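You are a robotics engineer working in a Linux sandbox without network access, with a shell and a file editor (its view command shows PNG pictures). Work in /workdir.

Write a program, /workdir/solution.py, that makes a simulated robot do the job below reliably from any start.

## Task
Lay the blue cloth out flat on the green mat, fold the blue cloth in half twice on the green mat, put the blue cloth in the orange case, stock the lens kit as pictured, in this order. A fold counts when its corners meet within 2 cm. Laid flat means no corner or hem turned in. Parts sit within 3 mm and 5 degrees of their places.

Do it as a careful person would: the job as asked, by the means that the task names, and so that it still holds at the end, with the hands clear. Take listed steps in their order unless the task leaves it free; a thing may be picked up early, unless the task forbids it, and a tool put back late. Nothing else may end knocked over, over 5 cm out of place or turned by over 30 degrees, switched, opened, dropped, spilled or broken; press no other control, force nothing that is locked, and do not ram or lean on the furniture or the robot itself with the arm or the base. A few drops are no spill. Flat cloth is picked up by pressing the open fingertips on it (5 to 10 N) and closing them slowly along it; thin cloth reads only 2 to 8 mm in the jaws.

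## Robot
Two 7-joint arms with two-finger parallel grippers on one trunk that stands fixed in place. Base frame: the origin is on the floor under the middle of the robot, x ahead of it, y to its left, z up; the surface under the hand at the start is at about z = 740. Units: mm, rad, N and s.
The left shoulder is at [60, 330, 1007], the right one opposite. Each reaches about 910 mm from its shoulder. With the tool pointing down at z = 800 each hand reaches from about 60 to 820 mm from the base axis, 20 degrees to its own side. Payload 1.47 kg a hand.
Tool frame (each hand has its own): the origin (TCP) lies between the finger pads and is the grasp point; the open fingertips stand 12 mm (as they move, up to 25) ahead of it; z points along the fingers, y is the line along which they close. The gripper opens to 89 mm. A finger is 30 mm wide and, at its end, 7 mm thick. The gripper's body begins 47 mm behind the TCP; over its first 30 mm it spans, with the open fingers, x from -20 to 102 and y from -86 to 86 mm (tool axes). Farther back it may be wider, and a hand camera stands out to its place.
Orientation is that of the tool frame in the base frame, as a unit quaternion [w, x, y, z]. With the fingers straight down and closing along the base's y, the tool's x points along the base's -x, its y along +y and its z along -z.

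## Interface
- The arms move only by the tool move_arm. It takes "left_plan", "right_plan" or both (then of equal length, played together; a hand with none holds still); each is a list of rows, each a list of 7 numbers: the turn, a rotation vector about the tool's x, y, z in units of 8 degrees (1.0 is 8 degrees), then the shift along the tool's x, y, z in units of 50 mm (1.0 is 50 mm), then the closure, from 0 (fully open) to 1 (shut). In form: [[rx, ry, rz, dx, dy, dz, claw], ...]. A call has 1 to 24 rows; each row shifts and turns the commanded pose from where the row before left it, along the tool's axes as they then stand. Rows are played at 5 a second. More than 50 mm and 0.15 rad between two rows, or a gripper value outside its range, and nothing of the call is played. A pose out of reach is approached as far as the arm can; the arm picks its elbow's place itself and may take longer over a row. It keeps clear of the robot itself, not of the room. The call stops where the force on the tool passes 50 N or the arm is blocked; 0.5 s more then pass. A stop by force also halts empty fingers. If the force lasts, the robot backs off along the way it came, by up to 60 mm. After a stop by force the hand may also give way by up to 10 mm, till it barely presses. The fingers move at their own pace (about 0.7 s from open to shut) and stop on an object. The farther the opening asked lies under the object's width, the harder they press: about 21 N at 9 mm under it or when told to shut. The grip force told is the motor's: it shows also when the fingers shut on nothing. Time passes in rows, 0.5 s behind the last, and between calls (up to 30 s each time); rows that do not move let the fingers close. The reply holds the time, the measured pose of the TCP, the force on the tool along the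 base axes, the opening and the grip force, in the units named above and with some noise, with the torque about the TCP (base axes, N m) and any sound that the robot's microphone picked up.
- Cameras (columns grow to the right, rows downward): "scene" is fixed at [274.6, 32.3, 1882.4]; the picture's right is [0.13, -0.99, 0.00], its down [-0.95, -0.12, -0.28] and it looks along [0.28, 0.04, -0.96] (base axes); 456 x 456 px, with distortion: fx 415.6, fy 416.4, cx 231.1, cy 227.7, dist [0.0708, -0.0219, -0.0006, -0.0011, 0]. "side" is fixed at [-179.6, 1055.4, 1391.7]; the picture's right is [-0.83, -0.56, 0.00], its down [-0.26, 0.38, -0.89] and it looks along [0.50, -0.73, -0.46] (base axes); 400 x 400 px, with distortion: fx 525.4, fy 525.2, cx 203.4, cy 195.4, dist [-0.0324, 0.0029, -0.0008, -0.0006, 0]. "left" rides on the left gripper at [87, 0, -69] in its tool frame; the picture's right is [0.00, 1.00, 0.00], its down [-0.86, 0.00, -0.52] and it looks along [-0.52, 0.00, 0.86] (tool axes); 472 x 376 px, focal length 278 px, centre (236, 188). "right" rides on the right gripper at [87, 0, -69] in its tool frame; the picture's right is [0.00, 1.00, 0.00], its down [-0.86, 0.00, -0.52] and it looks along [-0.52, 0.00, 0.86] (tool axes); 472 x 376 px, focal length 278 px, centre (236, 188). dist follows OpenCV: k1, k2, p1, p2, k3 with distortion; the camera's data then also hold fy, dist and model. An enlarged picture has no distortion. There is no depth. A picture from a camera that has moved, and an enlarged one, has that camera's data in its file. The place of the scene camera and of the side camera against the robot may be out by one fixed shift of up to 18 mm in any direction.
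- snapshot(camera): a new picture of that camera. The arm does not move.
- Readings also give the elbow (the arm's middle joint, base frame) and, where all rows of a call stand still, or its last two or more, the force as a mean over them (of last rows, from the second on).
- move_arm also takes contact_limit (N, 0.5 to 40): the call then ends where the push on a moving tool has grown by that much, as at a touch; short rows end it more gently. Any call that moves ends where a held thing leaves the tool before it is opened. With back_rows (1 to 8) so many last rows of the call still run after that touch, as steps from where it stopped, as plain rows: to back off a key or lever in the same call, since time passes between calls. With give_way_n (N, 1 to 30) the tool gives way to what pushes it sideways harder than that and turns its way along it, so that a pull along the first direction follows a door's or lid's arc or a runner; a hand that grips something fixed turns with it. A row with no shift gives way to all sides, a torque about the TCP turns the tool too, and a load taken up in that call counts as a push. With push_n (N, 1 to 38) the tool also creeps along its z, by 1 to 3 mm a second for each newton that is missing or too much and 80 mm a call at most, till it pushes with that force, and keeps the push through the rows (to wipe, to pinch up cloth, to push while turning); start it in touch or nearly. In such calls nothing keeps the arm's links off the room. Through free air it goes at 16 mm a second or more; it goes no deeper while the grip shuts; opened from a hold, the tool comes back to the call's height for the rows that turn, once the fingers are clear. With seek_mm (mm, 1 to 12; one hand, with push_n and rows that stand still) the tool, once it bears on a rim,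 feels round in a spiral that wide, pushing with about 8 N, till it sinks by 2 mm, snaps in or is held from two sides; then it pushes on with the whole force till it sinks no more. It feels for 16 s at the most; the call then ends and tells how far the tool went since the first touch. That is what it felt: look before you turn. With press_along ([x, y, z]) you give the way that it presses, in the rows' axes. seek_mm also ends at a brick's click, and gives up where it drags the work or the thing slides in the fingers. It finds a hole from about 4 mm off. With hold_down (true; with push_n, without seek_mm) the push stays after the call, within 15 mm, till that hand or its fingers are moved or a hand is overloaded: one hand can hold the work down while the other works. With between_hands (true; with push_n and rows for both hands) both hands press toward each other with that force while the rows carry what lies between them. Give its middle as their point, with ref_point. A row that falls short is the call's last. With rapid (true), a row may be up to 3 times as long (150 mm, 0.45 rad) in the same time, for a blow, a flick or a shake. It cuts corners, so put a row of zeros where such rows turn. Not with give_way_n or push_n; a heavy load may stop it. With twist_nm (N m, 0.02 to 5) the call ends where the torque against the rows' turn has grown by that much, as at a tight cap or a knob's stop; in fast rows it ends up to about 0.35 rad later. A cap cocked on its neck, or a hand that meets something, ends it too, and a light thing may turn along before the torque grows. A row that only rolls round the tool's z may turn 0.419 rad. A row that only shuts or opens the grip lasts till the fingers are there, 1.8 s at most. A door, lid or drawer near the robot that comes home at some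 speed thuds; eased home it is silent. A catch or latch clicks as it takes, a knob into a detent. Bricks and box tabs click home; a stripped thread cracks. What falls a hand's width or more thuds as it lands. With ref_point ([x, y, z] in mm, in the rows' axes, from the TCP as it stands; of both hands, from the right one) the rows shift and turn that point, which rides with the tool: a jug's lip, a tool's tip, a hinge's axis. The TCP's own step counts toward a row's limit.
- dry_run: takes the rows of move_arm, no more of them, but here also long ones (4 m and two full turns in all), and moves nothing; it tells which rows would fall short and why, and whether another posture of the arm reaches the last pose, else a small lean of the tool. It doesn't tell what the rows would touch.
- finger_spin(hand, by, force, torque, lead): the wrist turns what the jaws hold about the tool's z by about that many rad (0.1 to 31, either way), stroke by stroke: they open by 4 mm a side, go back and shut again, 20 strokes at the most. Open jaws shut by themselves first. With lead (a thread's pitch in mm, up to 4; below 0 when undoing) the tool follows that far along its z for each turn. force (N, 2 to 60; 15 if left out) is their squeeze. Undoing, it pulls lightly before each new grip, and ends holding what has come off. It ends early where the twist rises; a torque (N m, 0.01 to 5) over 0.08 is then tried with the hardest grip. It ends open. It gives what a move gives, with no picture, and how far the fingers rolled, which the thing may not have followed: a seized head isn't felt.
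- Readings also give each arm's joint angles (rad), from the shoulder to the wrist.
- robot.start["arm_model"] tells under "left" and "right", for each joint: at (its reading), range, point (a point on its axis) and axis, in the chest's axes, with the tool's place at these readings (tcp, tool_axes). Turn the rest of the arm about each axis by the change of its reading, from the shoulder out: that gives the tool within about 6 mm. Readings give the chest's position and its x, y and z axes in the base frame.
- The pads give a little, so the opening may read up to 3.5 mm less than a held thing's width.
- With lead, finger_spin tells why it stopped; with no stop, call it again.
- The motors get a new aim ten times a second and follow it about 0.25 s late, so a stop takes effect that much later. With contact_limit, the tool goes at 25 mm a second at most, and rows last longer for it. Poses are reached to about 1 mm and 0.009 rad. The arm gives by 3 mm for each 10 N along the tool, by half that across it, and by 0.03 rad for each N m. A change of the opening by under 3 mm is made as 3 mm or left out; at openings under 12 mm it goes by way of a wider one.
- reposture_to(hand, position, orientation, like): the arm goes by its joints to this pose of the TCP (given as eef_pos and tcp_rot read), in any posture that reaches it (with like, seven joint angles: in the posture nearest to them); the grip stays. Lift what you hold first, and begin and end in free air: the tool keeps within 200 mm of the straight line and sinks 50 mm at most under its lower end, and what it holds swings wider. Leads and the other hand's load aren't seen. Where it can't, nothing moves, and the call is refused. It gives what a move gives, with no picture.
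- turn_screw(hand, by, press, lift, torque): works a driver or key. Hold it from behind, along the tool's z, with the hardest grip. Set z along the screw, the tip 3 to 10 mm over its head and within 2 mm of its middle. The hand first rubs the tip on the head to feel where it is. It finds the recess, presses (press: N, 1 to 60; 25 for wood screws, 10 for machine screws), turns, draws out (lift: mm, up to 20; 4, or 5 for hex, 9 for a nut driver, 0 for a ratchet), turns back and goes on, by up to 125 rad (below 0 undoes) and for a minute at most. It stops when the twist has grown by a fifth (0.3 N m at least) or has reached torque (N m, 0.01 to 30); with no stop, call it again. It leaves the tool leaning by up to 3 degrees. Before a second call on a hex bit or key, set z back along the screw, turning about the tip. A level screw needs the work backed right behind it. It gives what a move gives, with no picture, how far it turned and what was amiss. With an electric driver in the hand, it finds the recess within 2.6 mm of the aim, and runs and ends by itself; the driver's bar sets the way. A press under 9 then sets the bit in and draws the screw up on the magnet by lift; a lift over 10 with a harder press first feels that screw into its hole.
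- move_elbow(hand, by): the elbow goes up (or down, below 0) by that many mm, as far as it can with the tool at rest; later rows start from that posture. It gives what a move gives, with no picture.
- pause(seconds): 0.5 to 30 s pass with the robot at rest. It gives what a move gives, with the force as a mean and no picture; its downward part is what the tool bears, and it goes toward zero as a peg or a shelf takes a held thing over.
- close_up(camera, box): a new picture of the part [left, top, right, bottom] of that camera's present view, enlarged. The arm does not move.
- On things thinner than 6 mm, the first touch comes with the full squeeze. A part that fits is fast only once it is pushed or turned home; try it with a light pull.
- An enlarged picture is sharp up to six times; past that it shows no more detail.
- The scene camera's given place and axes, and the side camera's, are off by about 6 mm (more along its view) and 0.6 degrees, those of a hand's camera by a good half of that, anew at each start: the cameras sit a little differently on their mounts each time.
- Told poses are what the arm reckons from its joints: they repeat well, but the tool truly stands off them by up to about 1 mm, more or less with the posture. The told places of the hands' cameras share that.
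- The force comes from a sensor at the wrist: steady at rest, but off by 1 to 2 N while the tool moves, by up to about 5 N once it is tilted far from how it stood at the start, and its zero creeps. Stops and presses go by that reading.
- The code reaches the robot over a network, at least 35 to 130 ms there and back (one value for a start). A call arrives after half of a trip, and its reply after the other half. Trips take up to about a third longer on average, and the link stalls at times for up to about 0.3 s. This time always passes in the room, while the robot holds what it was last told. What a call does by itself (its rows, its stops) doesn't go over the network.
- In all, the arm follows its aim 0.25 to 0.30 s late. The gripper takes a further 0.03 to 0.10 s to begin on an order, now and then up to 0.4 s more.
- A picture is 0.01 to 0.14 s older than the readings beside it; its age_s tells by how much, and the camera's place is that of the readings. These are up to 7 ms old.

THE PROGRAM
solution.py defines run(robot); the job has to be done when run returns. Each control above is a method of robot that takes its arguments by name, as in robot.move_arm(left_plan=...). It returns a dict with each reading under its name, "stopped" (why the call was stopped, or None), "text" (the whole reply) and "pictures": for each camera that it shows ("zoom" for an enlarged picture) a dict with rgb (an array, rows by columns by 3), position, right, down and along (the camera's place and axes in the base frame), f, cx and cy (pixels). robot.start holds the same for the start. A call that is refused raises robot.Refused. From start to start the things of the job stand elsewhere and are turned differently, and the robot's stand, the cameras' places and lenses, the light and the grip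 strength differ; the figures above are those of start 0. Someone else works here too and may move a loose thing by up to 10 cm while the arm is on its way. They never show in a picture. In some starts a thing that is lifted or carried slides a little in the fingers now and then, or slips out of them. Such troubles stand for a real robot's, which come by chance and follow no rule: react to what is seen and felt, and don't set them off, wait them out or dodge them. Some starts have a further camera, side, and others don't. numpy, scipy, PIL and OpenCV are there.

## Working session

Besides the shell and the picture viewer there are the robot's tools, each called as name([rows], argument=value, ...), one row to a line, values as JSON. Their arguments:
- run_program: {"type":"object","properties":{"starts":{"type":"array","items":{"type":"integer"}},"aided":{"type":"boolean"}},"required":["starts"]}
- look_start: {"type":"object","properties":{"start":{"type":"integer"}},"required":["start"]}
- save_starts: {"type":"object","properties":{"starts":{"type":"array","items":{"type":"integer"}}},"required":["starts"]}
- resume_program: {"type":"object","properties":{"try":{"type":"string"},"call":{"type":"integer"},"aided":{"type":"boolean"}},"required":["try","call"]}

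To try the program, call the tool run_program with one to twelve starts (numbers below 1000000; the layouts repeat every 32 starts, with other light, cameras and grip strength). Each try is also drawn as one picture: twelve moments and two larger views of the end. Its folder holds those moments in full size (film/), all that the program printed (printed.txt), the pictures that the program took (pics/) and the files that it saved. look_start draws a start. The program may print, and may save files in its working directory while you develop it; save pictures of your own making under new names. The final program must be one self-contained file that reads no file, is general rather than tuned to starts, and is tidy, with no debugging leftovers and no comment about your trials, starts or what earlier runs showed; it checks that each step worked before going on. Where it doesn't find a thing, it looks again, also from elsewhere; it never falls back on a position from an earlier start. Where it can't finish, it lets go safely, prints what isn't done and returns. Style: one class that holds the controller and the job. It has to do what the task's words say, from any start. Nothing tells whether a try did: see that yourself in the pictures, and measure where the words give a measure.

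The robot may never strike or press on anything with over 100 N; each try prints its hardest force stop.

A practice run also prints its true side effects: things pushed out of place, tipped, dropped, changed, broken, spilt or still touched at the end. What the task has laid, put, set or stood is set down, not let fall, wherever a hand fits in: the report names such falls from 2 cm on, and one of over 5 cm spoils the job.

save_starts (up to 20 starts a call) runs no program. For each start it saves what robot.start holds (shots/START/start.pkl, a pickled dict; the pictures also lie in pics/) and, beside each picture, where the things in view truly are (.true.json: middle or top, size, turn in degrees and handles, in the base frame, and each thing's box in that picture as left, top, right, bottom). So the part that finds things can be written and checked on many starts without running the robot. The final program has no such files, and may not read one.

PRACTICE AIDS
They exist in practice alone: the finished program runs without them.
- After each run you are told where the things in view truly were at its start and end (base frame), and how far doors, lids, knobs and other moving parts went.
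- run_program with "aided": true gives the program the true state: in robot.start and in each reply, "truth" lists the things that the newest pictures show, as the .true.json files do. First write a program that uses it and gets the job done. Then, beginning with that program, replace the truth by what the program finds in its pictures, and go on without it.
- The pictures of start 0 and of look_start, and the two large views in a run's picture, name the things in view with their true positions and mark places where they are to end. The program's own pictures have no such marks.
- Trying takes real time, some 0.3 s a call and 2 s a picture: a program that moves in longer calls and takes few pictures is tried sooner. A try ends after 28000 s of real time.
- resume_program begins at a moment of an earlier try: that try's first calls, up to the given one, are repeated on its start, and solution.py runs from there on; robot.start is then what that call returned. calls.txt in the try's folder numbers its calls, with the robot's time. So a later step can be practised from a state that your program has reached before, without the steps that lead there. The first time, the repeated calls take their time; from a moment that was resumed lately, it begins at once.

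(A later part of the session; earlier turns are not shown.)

```bash
cd /workdir; cat src/f_look.py src/g_parts.py
```

```text
    # ------------------------------------------------------------------------------ looking

    def calibrate(self, hand):
        """Find how a hand's camera sits and how it sees colours."""
        for x, y in ((560, 200), (520, 80), (600, 280), (500, 260)):
            self.move(**{hand: self.way_to(hand, tip_pose((x, SIDE[hand] * y), 230, 0, 45))})
            picture = self.shoot(hand)
            self.cameras[hand] = find_mount(picture), find_green(picture)
            if all(found is not None for found in self.cameras[hand]):
                return self.park(hand)
        raise Trouble(f"the {hand} camera does not show the fingers and the mat")

    def shoot(self, hand, box=None):
        """A picture from a hand's camera, or a part of it enlarged, once the arm has come to rest."""
        self.act("pause", seconds=0.5)
        if box is None:
            return self.act("snapshot", camera=hand)["pictures"][hand]
        return self.act("close_up", camera=hand, box=[int(v) for v in box])["pictures"]["zoom"]

    def picture(self, hand, box=None):
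        return View(self.shoot(hand, box), *self.cameras[hand])

    def zoom(self, hand, point, height):
        """An enlarged picture of a point that high above the table."""
        lens = self.robot.start["pictures"][hand]
        half, size = np.array([75, 60]), np.array(lens["rgb"].shape[1::-1])
        ray = (([*point, TABLE + height] - self.pose(hand)[:3]) @ self.axes(hand) - CAMERA_IN_TOOL) @ CAMERA_AXES
        middle = np.clip(size / 2 + lens["f"] * ray[:2] / ray[2], half, size - half)
        return self.picture(hand, [*(middle - half), *(middle + half)])

    def look_down(self, hand, point, height, yaw):
        """A picture of the table round a point, from above it or from as near as the arm gets."""
        self.opening[hand] = FULL_OPENING
        if self.wound_up(hand):
            self.park(hand)
        back = unit(SHOULDER[hand][:2] - point)
        for retreat in range(0, 400, 20):
            pose = camera_pose(point + retreat * back, height, yaw, 19 + np.degrees(np.arctan2(retreat, height)))
            if reach_margin(hand, pose) > 25:
                break
        self.move(within=80, **{hand: self.way_to(hand, pose)})
        return self.picture(hand, [84, 0, 388, 242])

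    def look_from(self, hand, eye, height, point):
        """A picture of a point of the table, with the hand's camera that high above `eye`."""
        self.opening[hand] = FULL_OPENING
        tilt = 22 + np.degrees(np.arctan2(dist(eye, point), height))
        self.move(**{hand: self.way_to(hand, camera_pose(eye, height, bearing(point - eye), tilt))})
        return self.picture(hand)

    def overview(self, hand, y):
        """A picture of the table's whole depth round that y."""
        self.opening[hand] = FULL_OPENING
        self.move(within=80, **{hand: self.way_to(hand, camera_pose((440, y), 560, 0, 33))})
        return self.picture(hand)

    def search(self, name, find, sure, views=()):
        """Look over the table from one place after another till `find` is sure of a thing."""
        area = (self.front + 200, (self.right_edge + self.left_edge) / 2), (260, (self.left_edge - self.right_edge) / 2 + 80)
        finds, places = [find(view, *area) for view in views], [-230, 20, -520, -110, -370]
        while not finds or max(score for _, score in finds) < sure:
            if not places:
                raise Trouble(f"the {name} is not to be seen")
            finds.append(find(self.overview("right", places.pop(0)), *area))
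        return max(finds, key=lambda found: found[1])[0]

    def search_case(self, views=()):
        self.case = self.search("case", find_case, 1.5, views)

    def search_part(self, part, views=()):
        self.parts[part] = self.search(part.name, lambda view, *area: find_part(view, part, *area), 0.98, views)

    def survey(self):
        """Find the mat, what stands on it, and the cloth."""
        views = [self.overview("left", 330)]
        self.park("left")
        views += [self.overview("right", y) for y in (-60, -400)]
        plans = [view.plan((560, 0), (320, 760), step=2) for view in views]
        plan, green = plans[0], np.any([plan.match(GREEN) > 0.5 for plan in plans], 0)
        mat = next(iter(plan.patches(green, 100000)), None)
        if mat is None:
            raise Trouble("the mat is not to be seen")
        rows, columns = mat[mat.any(1)], mat[:, mat.any(0)]
        self.front, self.right_edge = plan.world([np.median(rows.argmax(1)), np.percentile(columns.argmax(0), 25)])
        self.left_edge = plan.world([0, len(mat) - 1 - np.percentile(columns[::-1].argmax(0), 25)])[1]
        blue = np.any([plan.match(BLUE) > 0.5 for plan in plans], 0)
        taken = cv2.morphologyEx((plan.inside(self.mat(0)) & ~green & ~blue).astype(np.uint8), cv2.MORPH_OPEN, np.ones((31, 31)))
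        self.search_case(views)
        self.obstacles = np.vstack([plan.points(cv2.morphologyEx(taken, cv2.MORPH_GRADIENT, np.ones((2, 2))))[::4],
                                    border(self.case.corners(*CASE_HALF), 20)])
        for part in PARTS:
            self.search_part(part, views)
        return self.see_cloth(views[0], (600, 270), (320, 420))

    def mat(self, margin):
        """The corners of the mat's near part, moved inward by a margin."""
        x, y = (self.front + margin, self.front + 600), (self.right_edge + margin, self.left_edge - margin)
        return np.array([(x[0], y[0]), (x[1], y[0]), (x[1], y[1]), (x[0], y[1])])

    def see_cloth(self, view, middle, half):
        plan = view.plan(middle, half)
        plan.seen &= plan.inside(self.mat(0) + [[-500, 10], [0, 10], [0, 500], [-500, 500]]) | plan.inside(self.case.corners(*CASE_HALF))
        return Cloth(plan)

    # ------------------------------------------------------------------------------ planning

    def choose_work_place(self):
        """Where on the mat the flat cloth is to lie: clear of other things, and in reach of both hands."""
        options = []
        for angle in range(-40, 1, 5):
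            half = CLOTH_SIDE / 2 * np.abs(heading(angle)).sum()
            for x in self.front + half + np.array([25, 50, 75]):
                for y in np.arange(self.left_edge - half - 40, -50, -15):
                    frame = Frame(np.array([x, y]), angle)
                    room = frame.outside(self.obstacles, CLOTH_SIDE / 2, CLOTH_SIDE / 2).min() - 45
                    if room < -30:
                        break
                    lean, reach = self.lean_for("right", angle + 90, frame.at(135, -132), frame.at(-120, -132))
                    reach = min(reach, self.lean_for("left", angle + 90, frame.at(135, 132))[1], 25)
                    score = (reach - 0.1 * lean - 0.15 * abs(angle) + min(room, 0.05 * room, 3) + 0.05 * (x - half)
                             - 0.05 * abs(y - 160) - 0.15 * max(y + 290 - self.left_edge, 0))
                    options.append((score, frame))
        if not options:
            raise Trouble("there is no room for the cloth on the mat")
        return max(options, key=lambda option: option[0])[1]

    def strip_place(self, brink):
        """The middle of the hems of the once folded cloth, which lies so that one corner overhangs the brink."""
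        return Frame(brink.at(-CLOTH_SIDE / 2 * heading(self.SLANT)[1] - self.OVERHANG, 0), self.SLANT)

    def choose_brink(self):
        """The place on the table's front edge at which the cloth is folded."""
        def merit(brink):
            strip, y = self.strip_place(brink), brink.centre[1]
            room = Frame(strip.at(CLOTH_SIDE / 4, 0), strip.angle).outside(self.obstacles, CLOTH_SIDE / 4, CLOTH_SIDE / 2).min()
            return min(room, 30) - 0.1 * abs(y - 85) - 0.2 * max(self.compartment().at(-200, 0)[1] - y, 0)

        return max((Frame(np.array([self.front - 10, y]), 0) for y in np.arange(self.left_edge - 170, 20, -10)), key=merit)

    def compartment(self):
        return Frame(self.case.at(COMPARTMENT, 0), nearest(self.case.angle, -90, 90))

    def course(self, corner):
        """The places and heights through which the fingers tow the folded cloth by a corner into the case."""
        floor = self.compartment()
        goal = Frame(floor.centre, np.clip(bearing(floor.centre - corner.at(-150, 0)), floor.angle + 40, floor.angle + 50))
        places = trailing(Frame(corner.at(-self.BITE, 0), corner.angle), Frame(goal.at(-10, 0), goal.angle))
        course = [(place, min(25 + 12 * index, self.high)) for index, place in enumerate(places)]
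        return course + [(Frame(goal.at(ahead - self.BITE, 0), goal.angle), height) for ahead, height in self.ending]

    def out_of_the_way(self, points, cloth):
        """How far points lie outside the room that the cloth and the hands on it will take."""
        strip = self.strip_place(self.brink)
        course = self.course(Frame(strip.at(CLOTH_SIDE / 2, 0), strip.angle - 45))
        towed = [Frame(place.at(self.BITE - 106, 0), place.angle + 45).outside(points, 75, 75) - 33 for place, _ in course]
        return np.min([Frame(self.work.at(-170, 165), self.work.angle).outside(points, 400, 400), *towed,
                       Frame(self.brink.at(70, 175), 0).outside(points, 200, 380), gaps(points, cloth.outline) - 130], 0)
    # ------------------------------------------------------------------------------ the parts

    def others(self, part):
        """The rims of the parts other than this one."""
        return np.concatenate([circle(point, 0, other.radius, 12)[:, :2] for other, point in self.parts.items() if other != part])

    def grip_yaw(self, part, point, tilt):
        """The yaw that leaves the fingers most room round a part."""
        rims = np.vstack([self.others(part), border(self.case.corners(*CASE_HALF), 20)])
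        outward = azimuth("right", point)

        def merit(yaw):
            room = Frame(point, yaw).outside(rims, 17 + tilt / 2, part.radius + 26).min()
            reach = reach_margin("right", grip_pose(point, CARRY + part.grip_height, yaw, tilt))
            return min(room, 15) + min(reach, 20) - 0.03 * abs(yaw - outward)

        return max(outward + np.arange(-90, 91, 10), key=merit)

    def hover(self, part, point, yaw, tilt):
        """Bring the right hand to the height at which it carries a part, above a point."""
        pose = grip_pose(point, CARRY + part.grip_height, yaw, tilt)
        self.move(right=[self.raised("right", tip_of(pose)[2] - TABLE), pose])

    def locate(self, part, tilt):
        """Hover over a part and find its exact place; tell the yaw to take it with."""
        for _ in range(5):
            aim = self.parts[part]
            yaw = self.grip_yaw(part, aim, tilt)
            self.opening["right"] = FULL_OPENING
            self.hover(part, aim, yaw, tilt)
            point, score = find_part(self.picture("right"), part, aim, 120)
            if score < (0.6 if dist(point, aim) < 15 else 0.95):
                self.search_part(part)
                continue
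            self.parts[part] = point
            if dist(point, aim) < 15:
                exact = fit_part(self.zoom("right", point, part.height), part, point)
                self.parts[part] = point if exact is None else exact
                return yaw
        raise Trouble(f"the {part.name} is not where it seemed to be")

    def holds(self, part):
        return self.opening["right"] == 0 and -9 < self.width("right") - 2 * part.radius < 3

    def check_part(self, part):
        if not self.holds(part):
            raise Trouble(f"the {part.name} is not in the fingers")

    def pick(self, part, tilt):
        """Take a standing part with the right hand and lift it."""
        yaw = self.locate(part, tilt)
        point = self.parts[part]
        self.opening["right"] = 2 * part.radius + 22
        self.move(step=20, right=grip_pose(point, part.height + 25, yaw, tilt))
        if self.feel("right", grip_pose(point, part.grip_height, yaw, tilt), 4):
            raise Trouble(f"the fingers met something at the {part.name}")
        self.set_jaws(right=0)
        self.check_part(part)
        self.move(step=25, right=lifted(self.pose("right"), CARRY))
        return yaw

    def bring(self, part, point, yaw, tilt):
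        self.move(step=30, right=grip_pose(point, CARRY + part.grip_height, yaw, tilt))
        self.check_part(part)

    def release(self, part):
        """Open the fingers a little and lift them off a part."""
        self.set_jaws(right=2 * part.radius + 14)
        pose = self.pose("right")
        self.move(step=20, right=lifted(pose, max(TABLE + CARRY + part.grip_height - tip_of(pose)[2] - 12, 0)))

    def stand(self, part, point, yaw, tilt):
        """Set the held part down on the mat."""
        self.bring(part, point, yaw, tilt)
        self.move(step=20, right=grip_pose(point, part.grip_height + 30, yaw, tilt))
        self.feel("right", grip_pose(point, part.grip_height - 8, yaw, tilt), 3)
        self.parts[part] = point
        self.release(part)

    def free_spot(self, part, cloth):
        """A place on the mat where a part is in nothing's way."""
        spots = grid(self.mat(0).mean(0) - [150, 0], (120, (self.left_edge - self.right_edge) / 2 - 30), (10, 10))
        spots = spots[[reach_margin("right", grip_pose(spot, CARRY + part.grip_height, 0, 0)) > 20 for spot in spots]]
        rooms = [self.out_of_the_way(spots, cloth), gaps(spots, self.others(part)) - 40, gaps(spots, self.obstacles) - 45,
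                 self.case.outside(spots, *CASE_HALF) - 45, spots[:, 0] - self.front - 25, spots[:, 1] - self.right_edge - 25]
        return spots[np.argmax(np.min(rooms, 0))]

    def make_room(self, cloth):
        """Stand aside the parts that are in the cloth's way."""
        def stand_aside(part):
            tilt = self.lean_for("right", azimuth("right", self.parts[part]), self.parts[part], height=CARRY + part.grip_height)[0]
            self.pick(part, tilt)
            spot = self.free_spot(part, cloth)
            self.stand(part, spot, self.grip_yaw(part, spot, tilt), tilt)

        for part in sorted(PARTS, key=lambda part: self.out_of_the_way(self.parts[part], cloth)):
            if self.out_of_the_way(self.parts[part], cloth) < 0:
                self.persist(f"Moving the {part.name} aside", 4, lambda: stand_aside(part), lambda: self.release(part))
        self.park("right")

    def hole(self, part):
        return self.case.at(HOLE_ROW, part.hole)

    def sight_hole(self, part, yaw, tilt):
        """Bring the held part over its hole and find the hole's exact place; tell the yaw to set it in with."""
        for _ in range(4):
            yaw, hole = nearest(self.case.angle + 90, yaw, 180), self.hole(part)
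            self.bring(part, hole, yaw, tilt)
            exact = fit_hole(self.zoom("right", hole, FOAM_TOP), part, hole)
            if exact is not None:
                self.case = Frame(self.case.centre + exact - hole, self.case.angle)
                return yaw
            self.move(step=30, right=self.raised("right", 280))
            case, score = find_case(self.picture("right"), self.case.centre, 130)
            if score > 1.2:
                self.case = case
        raise Trouble(f"the hole for the {part.name} is not to be seen")

    def sink(self, part, yaw, tilt):
        """Lower the held part into its hole, tapping round that place where it meets the foam.

        A part that has slid in the fingers lands early in the hole too: a tap beside the hole tells which it was.
        """
        rings = [radius * heading(angle) for radius, step in ((0, 360), (1.3, 60), (2.5, 30)) for angle in range(0, 360, step)]
        foam, clear = 0.0, FOAM_TOP + 26
        for offset in [rings[0], 8 * self.case.ahead, *rings]:
            floor = grip_pose(self.hole(part) + offset, CASE_FLOOR + part.grip_height, yaw, tilt)
            self.move(step=15, right=[lifted(self.pose("right"), floor[2] + clear - self.pose("right")[2]), lifted(floor, clear)])
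            self.feel("right", lifted(floor, -4), 2.5, step=4)
            self.check_part(part)
            level = self.pose("right")[2] - floor[2]
            if level < max(foam - 14, 5):
                return
            foam, clear = max(foam, level), max(foam, level) + (5 if foam else 26)
        raise Trouble(f"the {part.name} does not go into its hole")

    def seat(self, part):
        """Take a part and set it into its hole in the foam."""
        hole, height = self.hole(part), CARRY + part.grip_height
        yaw = nearest(self.case.angle + 90, azimuth("right", hole), 180)
        tilt = max(self.lean_for("right", azimuth("right", self.parts[part]), self.parts[part], height=height)[0],
                   self.lean_for("right", yaw, hole, height=height)[0])
        self.pick(part, tilt)
        self.sink(part, self.sight_hole(part, yaw, tilt), tilt)
        self.parts[part] = self.hole(part)
        self.release(part)
        self.check_seat(part)

    def check_seat(self, part):
        view = self.zoom("right", self.hole(part), CASE_FLOOR + part.height)
        point, score = find_part(view, part, self.hole(part), 20, CASE_FLOOR)
        if score < 0.5 or dist(point, self.hole(part)) > 4.5:
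            raise Trouble(f"the {part.name} does not sit in its hole")

    def stock(self):
        for part in PARTS:
            self.persist(f"Stocking the {part.name}", 4, lambda: self.seat(part), lambda: self.release(part))
        self.park("right")

    def persist(self, step, tries, attempt, tidy):
        """Try a step till it works, tidying up after each try that does not."""
        for _ in range(tries):
            try:
                return attempt()
            except Trouble as trouble:
                self.tell(f"{step}: {trouble}.")
                tidy()
        raise Trouble(f"{step} did not work")
```

```bash
cd /workdir; cat src/h_cloth.py
```

```text
    # ------------------------------------------------------------------------------ holding cloth

    def look_at_cloth(self):
        """The whole cloth as seen from above. It is sought first where it was left."""
        places = [self.cloth_place, self.work.centre, self.case.centre, self.work.at(0, 250), self.case.centre - [200, 0]]
        for _ in range(7):
            place = places.pop(0)
            hand, other = HANDS if place[1] > max(self.case.centre[1] + 110, -150) else HANDS[::-1]
            self.park(other)
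            try:
                cloth = self.see_cloth(self.look_down(hand, place, 580, self.work.angle), place, 330)
            except Trouble:
                places.append(place)
                continue
            self.cloth_place = cloth.box().mean(0)
            if not cloth.cut_off or dist(place, self.cloth_place) < 20:
                return cloth
            places.insert(0, self.cloth_place)
        raise Trouble("the cloth is not to be seen")

    def cloth_below(self, hand):
        """The cloth as a hovering hand sees it round its fingertips."""
        return self.see_cloth(self.picture(hand), tip_of(self.pose(hand)), 220)

    def holds_cloth(self, hand):
        return 0.7 < self.width(hand) < 30 and self.opening[hand] == 0

    def check_hold(self, *hands):
        for hand in hands:
            if not self.holds_cloth(hand):
                raise Trouble(f"the {hand} hand does not hold the cloth")

    def touch_down(self, clear, poses):
        """Bring the fingertips down at these poses till they touch, from that height on gently."""
        self.move(**{hand: self.way_to(hand, lifted(pose, clear)) for hand, pose in poses.items()})
        for hand, pose in poses.items():
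            if not self.feel(hand, lifted(pose, -14), 2.5):
                raise Trouble("the fingers did not meet the table")

    def pinch(self, span=PINCH_SPAN, clear=20.0, drift=(0, 0), **poses):
        """Press the open fingertips on the cloth at these poses and gather it between them, drifting meanwhile."""
        self.opening.update({hand: span for hand in poses})
        self.touch_down(clear, poses)
        for _ in range(3):
            if max(tip_of(self.pose(hand))[2] for hand in poses) > TABLE + 5:
                self.play({hand: [self.row(hand)] * 3 for hand in poses}, push_n=7)
        rows = {hand: [self.row(hand)] * 2 for hand in poses}
        for opening in np.linspace(span, 0, 10)[1:]:
            for hand in poses:
                self.opening[hand] = opening
                rows[hand].append(self.row(hand, shift=[*drift, 0] @ self.axes(hand) / 9))
        self.play({hand: rows[hand] + [self.row(hand)] * 2 for hand in poses}, push_n=7)
        for _ in range(2):
            if max(map(self.width, poses)) > 14:
                self.play({hand: [self.row(hand)] * 3 for hand in poses}, push_n=7)
        self.move(step=15, **{hand: self.raised(hand, 25) for hand in poses})
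        self.check_hold(*poses)

    def can_pinch(self, point):
        """Whether the fingers have level ground round a point: on the mat, or on the floor of the case."""
        return point[0] > self.front + 28 and (self.case.outside(point, *CASE_HALF) > 38 or self.compartment().outside(point, 58, 58) < 0)

    def edge_pose(self, hand, point, along, inward):
        """The pose for a pinch that makes a tuck along the hem, just beyond a point of it."""
        point = point + 18 * along + (self.HEM + self.PINCH_SPAN / 2) * inward
        yaw = nearest(bearing(along), self.work.angle + 90, 180)
        tilt, margin = self.lean_for(hand, yaw, point)
        if margin < 8 or not self.can_pinch(point):
            raise Trouble(f"the hem is out of the {hand} hand's reach")
        return tip_pose(point, 0, yaw, tilt)

    def carry(self, frame, sides, stations, step):
        """Take the hands abreast through stations (ahead, height, roll) of a place."""
        def poses(hand, tilt):
            return [tip_pose(frame.at(ahead, sides[hand]), height, frame.angle + 90, tilt, roll) for ahead, height, roll in stations]

        close = sides["left"] - sides["right"] < 240
        tilts = {"left": -8 if close else 0,
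                 "right": max(np.arange(np.clip(self.pose("right")[4], 22 if close else 0, 40), 41, 2),
                              key=lambda tilt: min(20, *(reach_margin("right", pose) for pose in poses("right", tilt))))}
        self.move(step=step, **{hand: [within_reach(hand, pose) for pose in poses(hand, tilts[hand])] for hand in HANDS})
        self.check_hold(*sides)

    def hang(self, stations):
        """Lift the cloth by both hands and draw it taut between them; tell where they then are."""
        right, span = -122, dist(*(tip_of(self.pose(hand)) for hand in HANDS))
        self.carry(self.work, {"right": right, "left": right + max(span - 30, 190)}, stations, 30)
        pose = self.pose("left")
        pose[:2] += (right + 400 - self.work.local(tip_of(pose))[1]) * self.work.left
        self.feel("left", pose, 2.5)
        self.check_hold(*HANDS)
        return {"right": right, "left": self.work.local(tip_of(self.pose("left")))[1] - 5}

    def shake(self):
        """Flap the hanging cloth, so that what clings to it falls free."""
        swings = [35, 35, -35, -35, 35, 35, -35, -35, 0, 0, 0]
        self.play({hand: [self.row(hand, shift=[*swing * self.work.ahead, 0] @ self.axes(hand)) for swing in swings] for hand in HANDS})
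        self.check_hold(*HANDS)

    def lay_away(self):
        """Hang the cloth and lay it down away from the robot, so that its free edge lies near."""
        sides = self.hang([(-90, 300, 0), (-245, 300, 0)])
        self.note("span", sides["left"] - sides["right"], self.width("left"), self.width("right"))
        if self.shaking:
            self.shake()
        self.carry(self.work, sides, [(-245, 280, 0), (-100, 210, 0), (125, 10, 0)], 25)
        self.free_side = NEAR

    def lay_toward(self):
        """Hang the cloth and lay it down toward the robot, so that its free edge lies far."""
        sides = self.hang([(-40, 280, -15), (130, 280, -35)])
        self.carry(self.work, sides, [(130, 255, -35), (40, 215, -35), (-110, 70, -20), (-165, 35, 0)], 20)
        self.opening.update({hand: FULL_OPENING for hand in HANDS})
        self.move(step=10, **{hand: self.pose(hand) - [*(30 * self.work.ahead), 0, 0, 0, 0] for hand in HANDS})
        self.free_side = FAR

    def drag(self, cloth, side):
        """Slide the spread cloth by the fingertips at two corners; this pulls out ridges behind them."""
        work, yaw = self.work, self.work.angle + 90
        length = np.clip(CLOTH_SIDE / 2 - np.max(work.local(cloth.outline)[:, 0] * side), 65, 140)
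        poses, shifts = {}, {}
        for hand, left in SIDE.items():
            outward = side * work.ahead + left * work.left
            point = cloth.farthest(outward) - 27 * outward
            if side == NEAR:
                length = min(length, point[0] - self.front - 12)
            shifts[hand] = side * work.ahead + 0.04 * left * work.left
            poses[hand] = tip_pose(point, 0, yaw, self.lean_for(hand, yaw, point, point + length * shifts[hand])[0])
        if length < 25:
            return
        self.opening.update(left=0, right=0)
        self.touch_down(20, poses)
        steps = int(length / 9) + 1
        self.play({hand: [self.row(hand)] * 2 + [self.row(hand, shift=[*shifts[hand] * length / steps, 0] @ self.axes(hand))] * steps
                   for hand in HANDS}, push_n=3)
        self.move(**{hand: self.raised(hand, 130) for hand in HANDS})

    def slip_off(self, *hands):
        """Open the leaning fingers a little and draw them back off the cloth."""
        self.set_jaws(**{hand: 24 for hand in hands})
        self.move(step=15, **{hand: self.pose(hand) - [*45 * self.axes(hand)[:, 2], 0, 0, 0] for hand in hands})

    def put_cloth_down(self):
        """Lay whatever the hands hold of the cloth on the mat, let go, and lift the hands clear."""
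        work, holding = self.work, [hand for hand in HANDS if self.holds_cloth(hand)]
        crowded = self.state.get("stopped") or "other arm" in self.state.get("text", "")
        if any(tip_of(self.pose(hand))[2] > TABLE + 45 for hand in holding):
            hand, other = HANDS if "left" in holding else HANDS[::-1]
            self.set_jaws(**{other: FULL_OPENING})
            self.step_aside(other)
            self.park(other)
            stations = [(-130, 400), (-110, 280), (70, 20)]
            self.move(step=30, **{hand: [self.raised(hand, 350)] + [self.reaching(hand, work.at(ahead, 0), height, work.angle + 45)
                                                                    for ahead, height in stations]})
            self.cloth_place, holding = work.centre, [hand]
        if holding:
            self.set_jaws(**{hand: self.PINCH_SPAN + 15 for hand in holding})
        if crowded:
            self.step_aside("right")
        low = [hand for hand in HANDS if tip_of(self.pose(hand))[2] < TABLE + 120]
        if low:
            self.move(**{hand: self.raised(hand, 130) for hand in low})
        self.opening.update({hand: FULL_OPENING for hand in HANDS})

    # ------------------------------------------------------------------------------ laying flat

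    def pinch_best(self, hand, points, costs, yaw, least_tilt=0):
        """Pinch the cloth at the best of these points that the hand can get at."""
        for point in points[np.argsort(costs)[:200]]:
            tilt, margin = self.lean_for(hand, yaw, point) if self.can_pinch(point) else (0, 0)
            if margin > 10:
                return self.pinch(clear=35, **{hand: tip_pose(point, 0, yaw, max(tilt, least_tilt, key=abs))})
        raise Trouble("the cloth is out of reach")

    def take_anywhere(self, hand, cloth):
        """Lift the cloth, by its likeliest corner if the hand can get at that."""
        grips = [(corner.doubt, corner.point + np.clip(corner.clean - 18, 34, 46) * corner.inward, corner.inward)
                 for corner in cloth.corners]
        grips += [(20 + depth / 10, point + depth * inward, inward)
                  for depth in (30, 60) for point, inward in map(cloth.along_outline, cloth.outline[::45])]
        for doubt, point, inward in sorted(grips, key=lambda grip: grip[0] + self.chance.uniform(0, 1)):
            yaw = nearest(bearing(inward) + 90, azimuth(hand, point) + 30 * SIDE[hand], 180)
            tilt, margin = self.lean_for(hand, yaw, point)
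            if margin > 10 and self.can_pinch(point):
                self.note("doubt", doubt)
                self.pinch(clear=60, **{hand: tip_pose(point, 0, yaw, tilt)})
                return self.move(step=35, **{hand: self.raised(hand, 110)})
        raise Trouble("the cloth is out of reach")

    def draw_out(self, cloth):
        """Hang the cloth from the left hand and lay it out in a line. What hung lowest, a corner, trails last."""
        work = self.work
        self.park("right")
        self.take_anywhere("left", cloth)
        stations = [(-80, -40, 310), (-120, -175, 435), (-115, -165, 400), (60, 235, 25)]
        way = [within_reach("left", tip_pose(work.at(ahead, side), height, work.angle + 60)) for ahead, side, height in stations]
        self.move(step=35, left=way[:2])
        self.check_hold("left")
        self.move(step=25, left=way[2:])
        self.check_hold("left")

    def unfurl(self, cloth):
        """Take what hangs lowest with one hand after the other, till they hold neighbouring corners and the cloth falls open."""
        work = self.work
        self.draw_out(cloth)
        held = tip_of(self.pose("left"))[:2]
        cloth = self.see_cloth(self.look_from("right", work.at(-90, -110), 360, work.at(-50, -10)), work.at(-40, 0), 250)
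        tip = max(cloth.outline, key=lambda point: dist(point, held))
        self.note("length", dist(tip, held), self.width("left"))
        if dist(tip, held) < 265:
            self.cloth_place = (tip + held) / 2
            return
        points, depths = cloth.inner_points()
        away = np.linalg.norm(points - tip, axis=1)
        self.pinch_best("right", points, away + 9 * np.maximum(away - 52, 0) - 4 * np.minimum(depths, 30), work.angle + 66, 25)
        for _ in range(3):
            self.lay_away()
            if self.width("right") > self.TWO_LAYERS:
                return
            self.set_jaws(left=self.PINCH_SPAN + 15)
            cloth = self.see_cloth(self.look_down("left", work.at(-20, 40), 520, work.angle), work.centre, 300)
            self.note("area", cloth.area / 900)
            if cloth.is_spread() or cloth.offers_hem(work.angle, NEAR):
                self.put_cloth_down()
                return self.lay_anew(self.look_at_cloth())
            # With both fingers well inside the outline, only the top layer comes up.
            points, depths = cloth.inner_points()
            away = np.linalg.norm(points - tip_of(self.pose("right"))[:2], axis=1)
            costs = work.local(points) @ [1, 0.15] + 3 * np.maximum(215 - away, 0) - 4 * np.minimum(depths, 55)
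            self.pinch_best("left", points, costs, work.angle + 120)
        self.lay_away()

    def lay_anew(self, cloth):
        """Take the cloth by the corners of its free edge, lay it down from the other side and pull it smooth."""
        side, square = self.free_side, cloth.frame(self.work.angle)
        corners = cloth.side_corners(square, side)
        self.pinch(**{hand: self.edge_pose(hand, corners[hand], -left * square.left, -side * square.ahead) for hand, left in SIDE.items()})
        (self.lay_toward if side == NEAR else self.lay_away)()
        self.put_cloth_down()
        cloth = self.look_at_cloth()
        if cloth.is_spread():
            self.drag(cloth, self.free_side)

    def open_cloth(self, cloth, afresh):
        """One go at opening the cloth further; `afresh` rules out the grips that only improve on how it lies."""
        self.cloth_place = self.work.centre
        if self.case.outside(cloth.centre, *CASE_HALF) < 20:
            self.park("left")
            self.take_anywhere("right", cloth)
        elif afresh or not (cloth.is_spread() or cloth.area > 0.57 * CLOTH_SIDE ** 2 and cloth.offers_hem(self.work.angle, self.free_side)):
            self.unfurl(cloth)
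        elif cloth.outline[:, 0].min() < self.front + 5:
            self.drag(cloth, FAR)
        else:
            self.lay_anew(cloth)
```

```bash
cd /workdir; cat src/i_fold.py; cat tools/dev.py tools/lib.py
```

```text
    # ------------------------------------------------------------------------------ folding

    def toe_pose(self, ahead, side, height):
        """The pose at the brink for the open right hand, leaning toward the table, with its lower fingertip at that place."""
        forward, up = self.TOE_SPAN / 2 * heading(self.TOE_LEAN)
        return rolled_pose(self.brink.at(ahead + forward, side), height + up, 0, self.TOE_LEAN, -90)

    def feel_brink(self):
        """Find the table's front edge with a fingertip."""
        side = 15 - CLOTH_SIDE / 2
        self.opening["right"] = self.TOE_SPAN
        self.park("left")
        self.move(step=30, right=self.way_to("right", self.toe_pose(-35, side, -26)))
        goal = self.toe_pose(20, side, -26)
        if not self.feel("right", goal, 2.5, step=4):
            raise Trouble("the fingertip did not meet the table's edge")
        self.brink = Frame(self.brink.at(18 + self.pose("right")[0] - goal[0], 0), 0)
        self.move(step=30, right=[self.toe_pose(-25, side, height) for height in (-26, 130)])

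    def clamp_overhang(self, side):
        """Slip the right hand's lower finger under the cloth that overhangs the brink, and shut the upper one on it."""
        self.opening["right"] = self.TOE_SPAN
        self.move(right=self.way_to("right", self.toe_pose(-35, side, 10)))
        self.move(step=10, right=[self.toe_pose(ahead, side, -30) for ahead in (-35, -2)])
        self.move(step=5, right=[self.toe_pose(-2, side, -5), self.toe_pose(1, side, 3)])
        rows = []
        for opening in np.linspace(self.TOE_SPAN, 0, 11)[1:]:
            self.opening["right"] = opening
            rows.append(self.row("right", shift=(0, self.TOE_SPAN / 20, 0)))
        self.play({"right": rows + [self.row("right")] * 3})
        self.check_hold("right")

    def scoop(self, hand, edge, inward, depth, tilt=0):
        """Take an edge of the cloth: one finger presses that far inside it, and the other sweeps the edge up to it."""
        span = depth + 10
        yaw = nearest(bearing(inward) + 90, 0, 180)
        pose = tip_pose(edge + (depth - span / 2) * inward, 0, yaw, tilt, 4 * np.sign(heading(yaw + 90) @ inward))
        self.pinch(span, 25, span / 2 * inward, **{hand: pose})

    def fold_once(self, cloth):
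        """Lift the flat cloth by its middle line, and lay it down with one end of its hems over the table's edge."""
        square, sides, poses = cloth.frame(self.work.angle), {hand: 128 * left for hand, left in SIDE.items()}, {}
        self.opening.update({hand: FULL_OPENING for hand in HANDS})
        self.move(**{hand: self.way_to(hand, self.reaching(hand, square.at(0, side), 150, square.angle + 90))
                     for hand, side in sides.items()})
        for hand, side in sides.items():
            below = self.cloth_below(hand)
            far, near = (below.edge(square, 0, sign, side - 8 * SIDE[hand]) for sign in (FAR, NEAR))
            hem = below.edge(square, 1, SIDE[hand], 0)
            if abs(far + near) > 30 or abs(hem - side) > 40:
                raise Trouble("the cloth does not lie where it did")
            middle = (far + near) / 2 if abs(far - near - CLOTH_SIDE) < 8 else 0
            poses[hand] = self.reaching(hand, square.at(middle, hem - 22 * SIDE[hand]), 0, square.angle + 90)
        self.pinch(**poses)
        sides = {hand: left * dist(*map(tip_of, poses.values())) / 2 for hand, left in SIDE.items()}
        self.move(step=20, **{hand: self.raised(hand, 150) for hand in HANDS})
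        self.carry(self.brink, sides, [(-25, 160, 0), (-25, 75, 0)], 25)
        self.carry(self.strip_place(self.brink), sides, [(60, 70, 20), (102, 52, 30), (134, 18, 32)], 15)
        self.cloth_place = self.brink.at(80, 0)
        self.slip_off(*HANDS)

    def measure_strip(self, cloth):
        """The middle of the once folded cloth's crease, and how far its ends lie from there."""
        rough = cloth.frame(self.SLANT)
        self.move(left=self.way_to("left", tip_pose(rough.at(50, 0), 150, rough.angle)))
        below = self.cloth_below("left")
        crease = [rough.at(below.edge(rough, 0, FAR, side), side) for side in (-90, 90)]
        strip = Frame(np.mean(crease, 0), bearing(crease[1] - crease[0]) - 90)
        right, left = (below.edge(strip, 1, sign, -100) for sign in (-1, 1))
        if abs(left - right - CLOTH_SIDE) > 14 or dist(strip.at(-CLOTH_SIDE / 4, 0), rough.centre) > 25:
            raise Trouble("the cloth does not lie where it did")
        strip = Frame(strip.at(0, (left + right) / 2), strip.angle)
        return strip, (right - left) / 2, below.edge(strip, 1, -1, -25)

    def fold_again(self, cloth):
        """Take the folded cloth's right end by both its corners, and turn it over onto the left end."""
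        strip, hem_end, crease_end = self.measure_strip(cloth)
        overhang, side = self.brink.local(strip.at(-CLOTH_SIDE / 2, hem_end))
        self.note(strip, hem_end, crease_end, overhang)
        if not -42 < overhang < -13:
            raise Trouble("the corner does not lie just over the table's edge")
        self.move(left=self.way_to("left", self.reaching("left", strip.at(30, -60), 190, strip.angle)))
        self.clamp_overhang(side + 9)
        tilt = self.lean_for("left", strip.angle, strip.at(-20, crease_end), strip.at(-20, -crease_end))[0]
        self.scoop("left", strip.at(-20, crease_end), strip.left, 30, tilt)
        corner, crease = strip.local(self.brink.at(1, side + 9)), np.array([-20, crease_end + 30])
        facing = next((facing for facing in (strip.angle, 0, 10) if reach_margin(
            "right", rolled_pose(strip.at(*corner * [1, -1]), 14, facing, self.TOE_LEAN, 90)) > 20), 20)
        # The share of the way, the height, the right wrist's roll and the left hand's lean. The top half is laid
        # a little too far, because towing draws it back.
        stations = [(0.02, 25, -75, 0), (0.16, 65, -40, 0), (0.32, 90, -15, 5), (0.5, 100, 0, 10),
                    (0.68, 85, 20, 20), (0.85, 55, 55, 28), (0.99, 28, 80, 30), (1.04, 14, 90, 30)]
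        self.move(step=15,
                  right=[rolled_pose(strip.at(*corner * [1, 1 - 2 * share] - [3 * share, 0]), height, share * facing, self.TOE_LEAN, turn)
                         for share, height, turn, _ in stations],
                  left=[tip_pose(strip.at(*crease * [1, 1 - 2 * share]), height, strip.angle, tilt, -lean)
                        for share, height, _, lean in stations])
        self.check_hold(*HANDS)
        self.cloth_place, self.spine_side = strip.at(-CLOTH_SIDE / 4, CLOTH_SIDE / 4), strip.angle - 90
        self.slip_off(*HANDS)

    def put_in_case(self, cloth):
        """Tow the folded cloth by its closed corner over the case's rim and down into its compartment.

        Pulled along that diagonal, all four layers trail alike and their corners stay together.
        """
        piece = cloth.frame(self.spine_side)

        def poses(corner, tilt):
            return [tip_pose(place.centre, height, place.angle + 90, tilt) for place, height in self.course(corner)]

        corner = Frame(piece.at(CLOTH_SIDE / 4, CLOTH_SIDE / 4), piece.angle + 45)
        tilt = next((tilt for tilt in range(0, 40, 4) if min(reach_margin("right", pose) for pose in poses(corner, tilt)) > 25), 40)
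        self.park("left")
        self.move(right=self.way_to("right", tip_pose(piece.at(20, 20), 130, corner.angle + 90, tilt)))
        below = self.cloth_below("right")
        if dist(below.frame(piece.angle).centre, piece.centre) > 15:
            raise Trouble("the cloth does not lie where it did")
        corner = Frame(piece.at(below.edge(piece, 0, FAR, 40), below.edge(piece, 1, 1, 40)), corner.angle)
        self.scoop("right", corner.centre, -corner.ahead, self.BITE, tilt)
        self.move(step=16, right=poses(corner, tilt)[1:])
        self.check_hold("right")
        self.cloth_place = self.compartment().centre
        self.slip_off("right")

    def lies_on_mat(self, cloth):
        x, y = cloth.outline.T
        return x.min() > self.front + 3 and y.max() < self.left_edge - 3 and self.case.outside(cloth.outline, *CASE_HALF).min() > 0

    def lies_in_case(self, cloth):
        return self.compartment().outside(cloth.outline, 99, 99).max() < 0

    def pack_cloth(self):
        """Look at the cloth and take it one step further, till it lies folded in the case."""
        folds, setbacks, smoothings = 0, 0, 0
        for _ in range(self.goes):
            cloth = self.look_at_cloth()
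            if folds and not cloth.is_folded(folds):
                folds = folds - 1 if cloth.is_folded(folds - 1) else 0
            if folds == 2 and self.lies_in_case(cloth):
                return
            if setbacks > 1 or folds == 2 and self.case.outside(cloth.outline, *CASE_HALF).min() < 0:
                folds = 0
            try:
                if folds == 2:
                    self.put_in_case(cloth)
                elif folds == 1:
                    folds = 2
                    self.fold_again(cloth)
                elif cloth.is_folded(0, min(2 * smoothings, 6)) and self.lies_on_mat(cloth) and setbacks < 2:
                    folds = 1
                    self.fold_once(cloth)
                else:
                    smoothings += cloth.area > 0.9 * CLOTH_SIDE ** 2
                    self.open_cloth(cloth, afresh=setbacks > 1)
                setbacks = 0
            except Trouble as trouble:
                self.tell(f"Handling the cloth: {trouble}.")
                setbacks += 1
            self.put_cloth_down()
        raise Trouble("the cloth did not get folded and into the case")

    # ------------------------------------------------------------------------------ the whole job

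    def prepare(self):
        """Get to know the cameras and the table, and clear the room that the cloth needs."""
        for hand in HANDS:
            self.take_easy_posture(hand)
        for hand in HANDS:
            self.calibrate(hand)
        cloth = self.survey()
        self.cloth_place, self.work, self.brink = cloth.centre, self.choose_work_place(), self.choose_brink()
        self.make_room(cloth)
        self.feel_brink()

    def run(self):
        self.prepare()
        self.pack_cloth()
        self.stock()


# ---- development harness
import time as _time
np.set_printoptions(precision=1,suppress=True,linewidth=220)
def _rect(c,size,yaw): return Frame(np.array(c[:2],float),yaw).corners(size[0]/2,size[1]/2)
class Dev(Job):
    def __init__(s,robot):
        super().__init__(robot); s.f=open('log.txt','w'); s.T={}; s.n=0; s.shots=0; s.t0=_time.time(); s.upd(robot.start)
        if 'left_eef_pos' not in s.state: s.act('pause',seconds=.5)
        for h in HANDS:
            if s.width(h)<12: s.opening[h]=0
            elif s.width(h)<85: s.opening[h]=s.width(h)
    def upd(s,r):
        for x in r.get('truth',[]) or []: s.T[x['name']]=x
    def log(s,*a): print(*a,file=s.f,flush=True)
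    def act(s,control,**k):
        r=super().act(control,**k); s.n+=1; s.upd(r)
        import sys; fr=sys._getframe(1); names=[]
        while fr and len(names)<9:
            if fr.f_code.co_name not in('<lambda>','play','travel','act','run','<module>','<listcomp>','<dictcomp>') and 'self' in fr.f_locals and isinstance(fr.f_locals['self'],Job): names.append(fr.f_code.co_name)
            fr=fr.f_back
        if control=='pause': pass
        elif 'left_eef_pos' in r:
            hs=[h for h in HANDS if h+'_plan' in k or k.get('hand')==h]
            s.log(s.n,'t%.0f'%r['time'],'<'.join(names[:3]),*['%s%s F%s w%.1f q%s'%(h[0].upper(),np.round(np.r_[tip_of(s.pose(h))-[0,0,740],s.pose(h)[3:]]).astype(int).tolist(),np.round(r[h+'_contact_force']).astype(int).tolist(),r[h+'_width'],np.round(r[h+'_joint angles'],1)[[0,1,2,4,6]].tolist()) for h in hs],(r['stopped'] or '')[:100],*__import__('re').findall(r'[^\n.]*short[^\n]{0,140}',r['text'])[:1])
        else:
            c=[x for x in r.get('truth',[]) or [] if x['name']=='blue cloth']
            s.log(s.n,control,*([np.array(c[0]['own_corners']).astype(int).tolist(),c[0]['lies_open'],c[0]['top_z']] if c else []))
        return r
    def sink(s,part,yaw,tilt):
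        t=s.T[part.name]; g=s.pose('right')[:3]+13*s.axes('right')[:,2]; c=s.T['lens kit case']; F=Frame(g[:2],yaw)
        s.log('## inhand',part.name,F.local(t['centre']),'z %.1f'%(t['foot_top_z'][0]+part.grip_height-g[2]),'tilt',t['tilt'],'hole err',F.local(s.hole(part))-F.local(Frame(np.array(c['centre'][:2]),c['yaw']).at(HOLE_ROW,part.hole)))
        n=s.n
        try: super().sink(part,yaw,tilt)
        finally: s.taps.append((s.n-n)//2); s.log('## taps',(s.n-n)//2)
    taps=[]
    story=[]
    def tell(s,t): s.log('## TELL',t); s.story.append('!')
    def note(s,*a):
        if isinstance(a[0],str): s.story.append('%s%d'%(a[0][0],a[1])+''.join('/%.0f'%x for x in a[2:]))
        s.log('## note',*[round(x,1) if isinstance(x,float) else x for x in a])
    def look_at_cloth(s):
        if s.state['time']>getattr(s,'limit',1e9): raise TimeoutError
        cl=super().look_at_cloth(); t=s.T.get('blue cloth')
        if t:
            g=tgaps(s); b=cl.box(); s.last=(t['lies_open'],g)
            s.log('## LOOK open %.2f gaps'%t['lies_open'],g,'sides',sides(cl),'gap %.0f'%gaps(border(b,30),cl.outline).max(),'area %.2f'%(cl.area/9e4),[k for k in range(3) if cl.is_folded(k)],'top',t['top_z']-740)
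            s.story.append('%d'%(t['lies_open']*100) if g[1]>45 else '[%d]'%g[1] if g[-1]>70 else '[[%d]]'%g[-1])
            if g[1]<45:
                F=cl.frame(s.SLANT); C=np.array(t['own_corners']); s.log('## corners',np.round(np.c_[F.local(C),C[:,2]-740]).astype(int).tolist(),F,'case',s.compartment().local(F.centre))
            if g[1]<45: s.keep('fold',cl=cl.outline,truth=t,view=s.zoomed(cl))
        return cl
    def rel(s,F):
        r=rel(s,F); s.story.append(r)
        if getattr(s,'pics',0): side(s)
        return r
    def zoomed(s,cl): return None
    kept=[]
    def keep(s,name,**k):
        import pickle; s.kept.append((name,s.n,k)); pickle.dump(s.kept,open('kept.pkl','wb'))
    def save(s,name,im): s.shots+=1; cv2.imwrite('v%02d_%d_%s.jpg'%(s.shots,s.n,name),im)
    def show(s,cl,name):
        im=cl.plan.rgb[:,:,::-1].copy(); im=np.clip(im*(150/max(np.percentile(im,90),1)),0,255).astype(np.uint8)
        P=lambda p:tuple(int(round(v)) for v in cl.plan.pixels(p))
        if 'blue cloth' in s.T:
            for t in s.T['blue cloth']['own_corners']: cv2.circle(im,P(t),6,(255,255,255),1)
        if s.work: cv2.polylines(im,[np.array([P(p) for p in s.work.corners(150,150)])],True,(90,90,90),1)
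        H,W=im.shape[:2]; im=np.ascontiguousarray(im.transpose(1,0,2)[::-1,::-1])
        if 'blue cloth' in s.T: cv2.putText(im,'%.2f'%s.T['blue cloth']['lies_open'],(5,W-10),cv2.FONT_HERSHEY_SIMPLEX,1,(255,255,255),2)
        s.save(name,im)
    def true_layout(s):
        T=s.T; m=T['green mat']; M=_rect(m['top'],m['size'],m['yaw']); c=T['lens kit case']; s.case=Frame(np.array(c['centre'][:2]),c['yaw'])
        s.front,s.right_edge,s.left_edge=M[:,0].min(),M[:,1].min(),M[:,1].max()
        l=T.get('leaflet',{'centre':[m['top'][0]+205,m['top'][1]-200],'size':[420,193],'yaw':-90})
        s.obstacles=np.vstack([border(_rect(l['centre'],l['size'],l['yaw']),30),border(s.case.corners(*CASE_HALF),20)])
        s.parts={p:np.array(T[p.name]['centre'][:2]) for p in PARTS if p.name in T}
        s.work=s.choose_work_place(); s.brink=s.choose_brink(); s.log('work',s.work,s.brink)
_dev=[]
_init=Cloth.__init__
def _traced(self,*a,**k):
    _init(self,*a,**k)
    if _dev:
        import sys; _dev[0].show(self,sys._getframe(2).f_code.co_name[:12])
Cloth.__init__=_traced
def dev(robot):
    j=Dev(robot); _dev.append(j); return j
def resumed(robot):
    j=dev(robot); j.cameras={h:(np.zeros(6),np.array([92.,120,95])) for h in HANDS}; j.act('snapshot',camera='scene'); j.true_layout(); return j

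def _story(name,letter):
    old=getattr(Job,name)
    def new(s,*a,**k):
        if hasattr(s,'story'): s.story.append(letter); s.log('## '+name)
        return old(s,*a,**k)
    setattr(Job,name,new)
for _n,_l in dict(draw_out='D',lay_away='A',lay_toward='T',drag='g',fold_once='F',fold_again='G',put_in_case='C',take_easy_posture='e',stand='m',seat='s').items(): _story(_n,_l)
def guarded(j,f):
    try: f()
    except Exception as e:
        import traceback; j.log(traceback.format_exc()); j.story.append(repr(e))
    print(' '.join(j.story),'%.0fs'%(_time.time()-j.t0))
def verdict(j):
    j.park(*HANDS); j.act('snapshot',camera='scene'); c=j.T['lens kit case']; C=Frame(np.array(c['centre'][:2]),c['yaw'])
    R=[(np.round(C.local(j.T[p.name]['centre'])-[HOLE_ROW,p.hole]).astype(int).tolist(),int(j.T[p.name]['foot_top_z'][0]-740),j.T[p.name]['tilt']) for p in PARTS if p.name in j.T]; j.log('## parts',R)
    j.story.append('ok%d/%d gap%d t%d'%(sum(np.hypot(*a)<3.1 and z<7 and t<5 for a,z,t in R),len(R),tgaps(j)[-1],j.state['time']))
def tgaps(j):
    C=np.array(j.T['blue cloth']['own_corners']); return sorted(int(np.linalg.norm(C[a]-C[b])) for a in range(4) for b in range(a))
def sides(cl): b=cl.box(); return np.round([dist(b[0],b[1]),dist(b[1],b[2])]).tolist()
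def side(j): j.act('close_up',camera='side',box=getattr(j,"sb",[20,110,220,310]))
def cl_loc(j,name,F):
    j.act('snapshot',camera='scene'); C=np.array(j.T['blue cloth']['own_corners']); L=np.c_[F.local(C),C[:,2]-740]
    j.log('##',name,np.round(L-[*L.mean(0)[:2],0]).astype(int).tolist(),'mean',L.mean(0)[:2].round(),'max',tgaps(j)[-1],'top',j.T['blue cloth']['top_z']-740); return tgaps(j)[-1]
def dry_path(j,hand,poses):
    p,ax=j.pose(hand)[:3],j.axes(hand); rows=[]
    for P in poses:
        new=tool_axes(*P[3:]); rows.append(j.row(hand,Rotation.from_matrix(ax.T@new).as_rotvec(),ax.T@(P[:3]-p))); p,ax=P[:3],new
    return j.robot.dry_run(**{hand+'_plan':rows})
def slide_test(j,tilt,depth,stations,way,hand='right',pics=False,lean=0):
    cloth=j.look_at_cloth(); piece=cloth.frame(j.spine_side); j.park('left')
    j.move(right=j.way_to(hand,tip_pose(piece.at(30,0),130,piece.angle+90,tilt))); below=j.cloth_below(hand)
    spine=piece.at(below.edge(piece,0,FAR,0),np.mean([below.edge(piece,1,sign,30) for sign in (1,-1)]))
    g=[cl_loc(j,'before',piece)]; j.scoop(hand,spine,-piece.ahead,depth,tilt); g.append(cl_loc(j,'scooped',piece))
    if pics: side(j)
    for a,s,h,*r in stations:
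        j.move(step=15,right=tip_pose(way.at(a,s),h,way.angle+90,tilt,*r)); g.append(cl_loc(j,'at %d'%a,way))
        if pics: side(j)
    j.slip_off(hand); j.put_cloth_down(); g.append(cl_loc(j,'free',way)); j.story.append(str(g))
    if pics: side(j)
    j.cloth_place=way.at(a-50,s); j.spine_side=way.angle
def rel(j,F):
    j.act('snapshot',camera='scene'); L=F.local(np.array(j.T['blue cloth']['own_corners']))
    return '(%d,%d|%d)'%(*np.round((L[1]+L[2]-L[0]-L[3])/2),tgaps(j)[-1])
def slide_rel(j,tilt,depth,moves,hand='right'):
    cloth=j.look_at_cloth(); piece=cloth.frame(j.spine_side); j.park('left')
    j.move(right=j.way_to(hand,tip_pose(piece.at(30,0),130,piece.angle+90,tilt))); below=j.cloth_below(hand)
    spine=piece.at(below.edge(piece,0,FAR,0),np.mean([below.edge(piece,1,sign,30) for sign in (1,-1)]))
    g=[rel(j,piece)]; j.scoop(hand,spine,-piece.ahead,depth,tilt); g.append('s'+rel(j,piece)); p=spine-depth*piece.ahead; F=Frame(p,-90)
    for legs in moves:
        j.move(step=15,right=[tip_pose(F.at(a,s),h,t,tilt) for a,s,h,t in legs]); g.append(rel(j,Frame(p,legs[-1][3]-90)))
    j.slip_off(hand); j.put_cloth_down(); g.append('f'+rel(j,F)); j.log('## RES',tilt,depth,*g)
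    j.cloth_place=F.at(legs[-1][0]-50,legs[-1][1]); j.spine_side=-90
def corner_carry(j,dest,side_,L=None,pics=True):
    B=j.brink; j.clamp_overhang(side_); g=[cl_loc(j,'clamped',B)]; P=Frame(B.at(1,side_),0); d=np.array([1,-1])/2**.5
    def R(F,u,h,t,r=33): return tip_pose(F.at(*(u*d)),h,F.angle-90,t,r)
    j.move(step=15,right=[R(P,0,25,0),R(P,40,100,20),R(P,110,180,35,20),R(P,150,240,40,15)]); g.append(cl_loc(j,'hang',B)); side(j)
    j.move(step=25,right=R(dest,185,240,40,15)); side(j)
    j.move(step=15,right=[R(dest,185,195,40,15),R(dest,130,160,35,22)]); side(j)
    j.move(step=15,right=[R(dest,60,95,20,30),R(dest,15,35,5),R(dest,0,12,0)]); g.append(cl_loc(j,'laid',B)); side(j)
    j.slip_off('right'); j.put_cloth_down(); g.append(cl_loc(j,'free',B)); side(j); j.story.append(str(g)); j.cloth_place=dest.at(70,-70); j.look_at_cloth()
def tow(start,angle,h0,pts,L=114):
    out=[]; p=np.array([*start,h0],float)
    for q in pts:
        q=np.array(q,float); n=int(np.linalg.norm(q-p)/14)+1; d=(q-p)/n; leg=[]
        for i in range(n):
            p=p+d; angle+=np.degrees(d[:2]@heading(angle+90)/L); leg.append((p[:2],p[2],angle))
        out.append(leg)
    return out
def tow_rel(j,tilt,depth,pts,hand='right',L=114,pics=False):
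    cloth=j.look_at_cloth(); piece=cloth.frame(j.spine_side); j.park('left')
    j.move(right=j.way_to(hand,tip_pose(piece.at(30,0),130,piece.angle+90,tilt))); below=j.cloth_below(hand)
    spine=piece.at(below.edge(piece,0,FAR,0),np.mean([below.edge(piece,1,sign,30) for sign in (1,-1)]))
    g=[rel(j,piece)]; j.scoop(hand,spine,-piece.ahead,depth,tilt); g.append('s'+rel(j,piece)); p=spine-depth*piece.ahead
    for leg in tow(p,piece.angle,25,pts,L):
        j.move(step=16,right=[tip_pose(q,h,a+90,tilt) for q,h,a in leg]); F=Frame(leg[-1][0],leg[-1][2]); g.append('%d'%F.angle+rel(j,F)+'%d'%F.local(np.array(j.T['blue cloth']['own_corners']).mean(0))[1])
        if pics: side(j)
    j.slip_off(hand); j.put_cloth_down(); g.append('f'+rel(j,F)); j.log('## RES',tilt,depth,*g)
    if pics: side(j)
    j.cloth_place=F.at(-50,0); j.spine_side=F.angle
```

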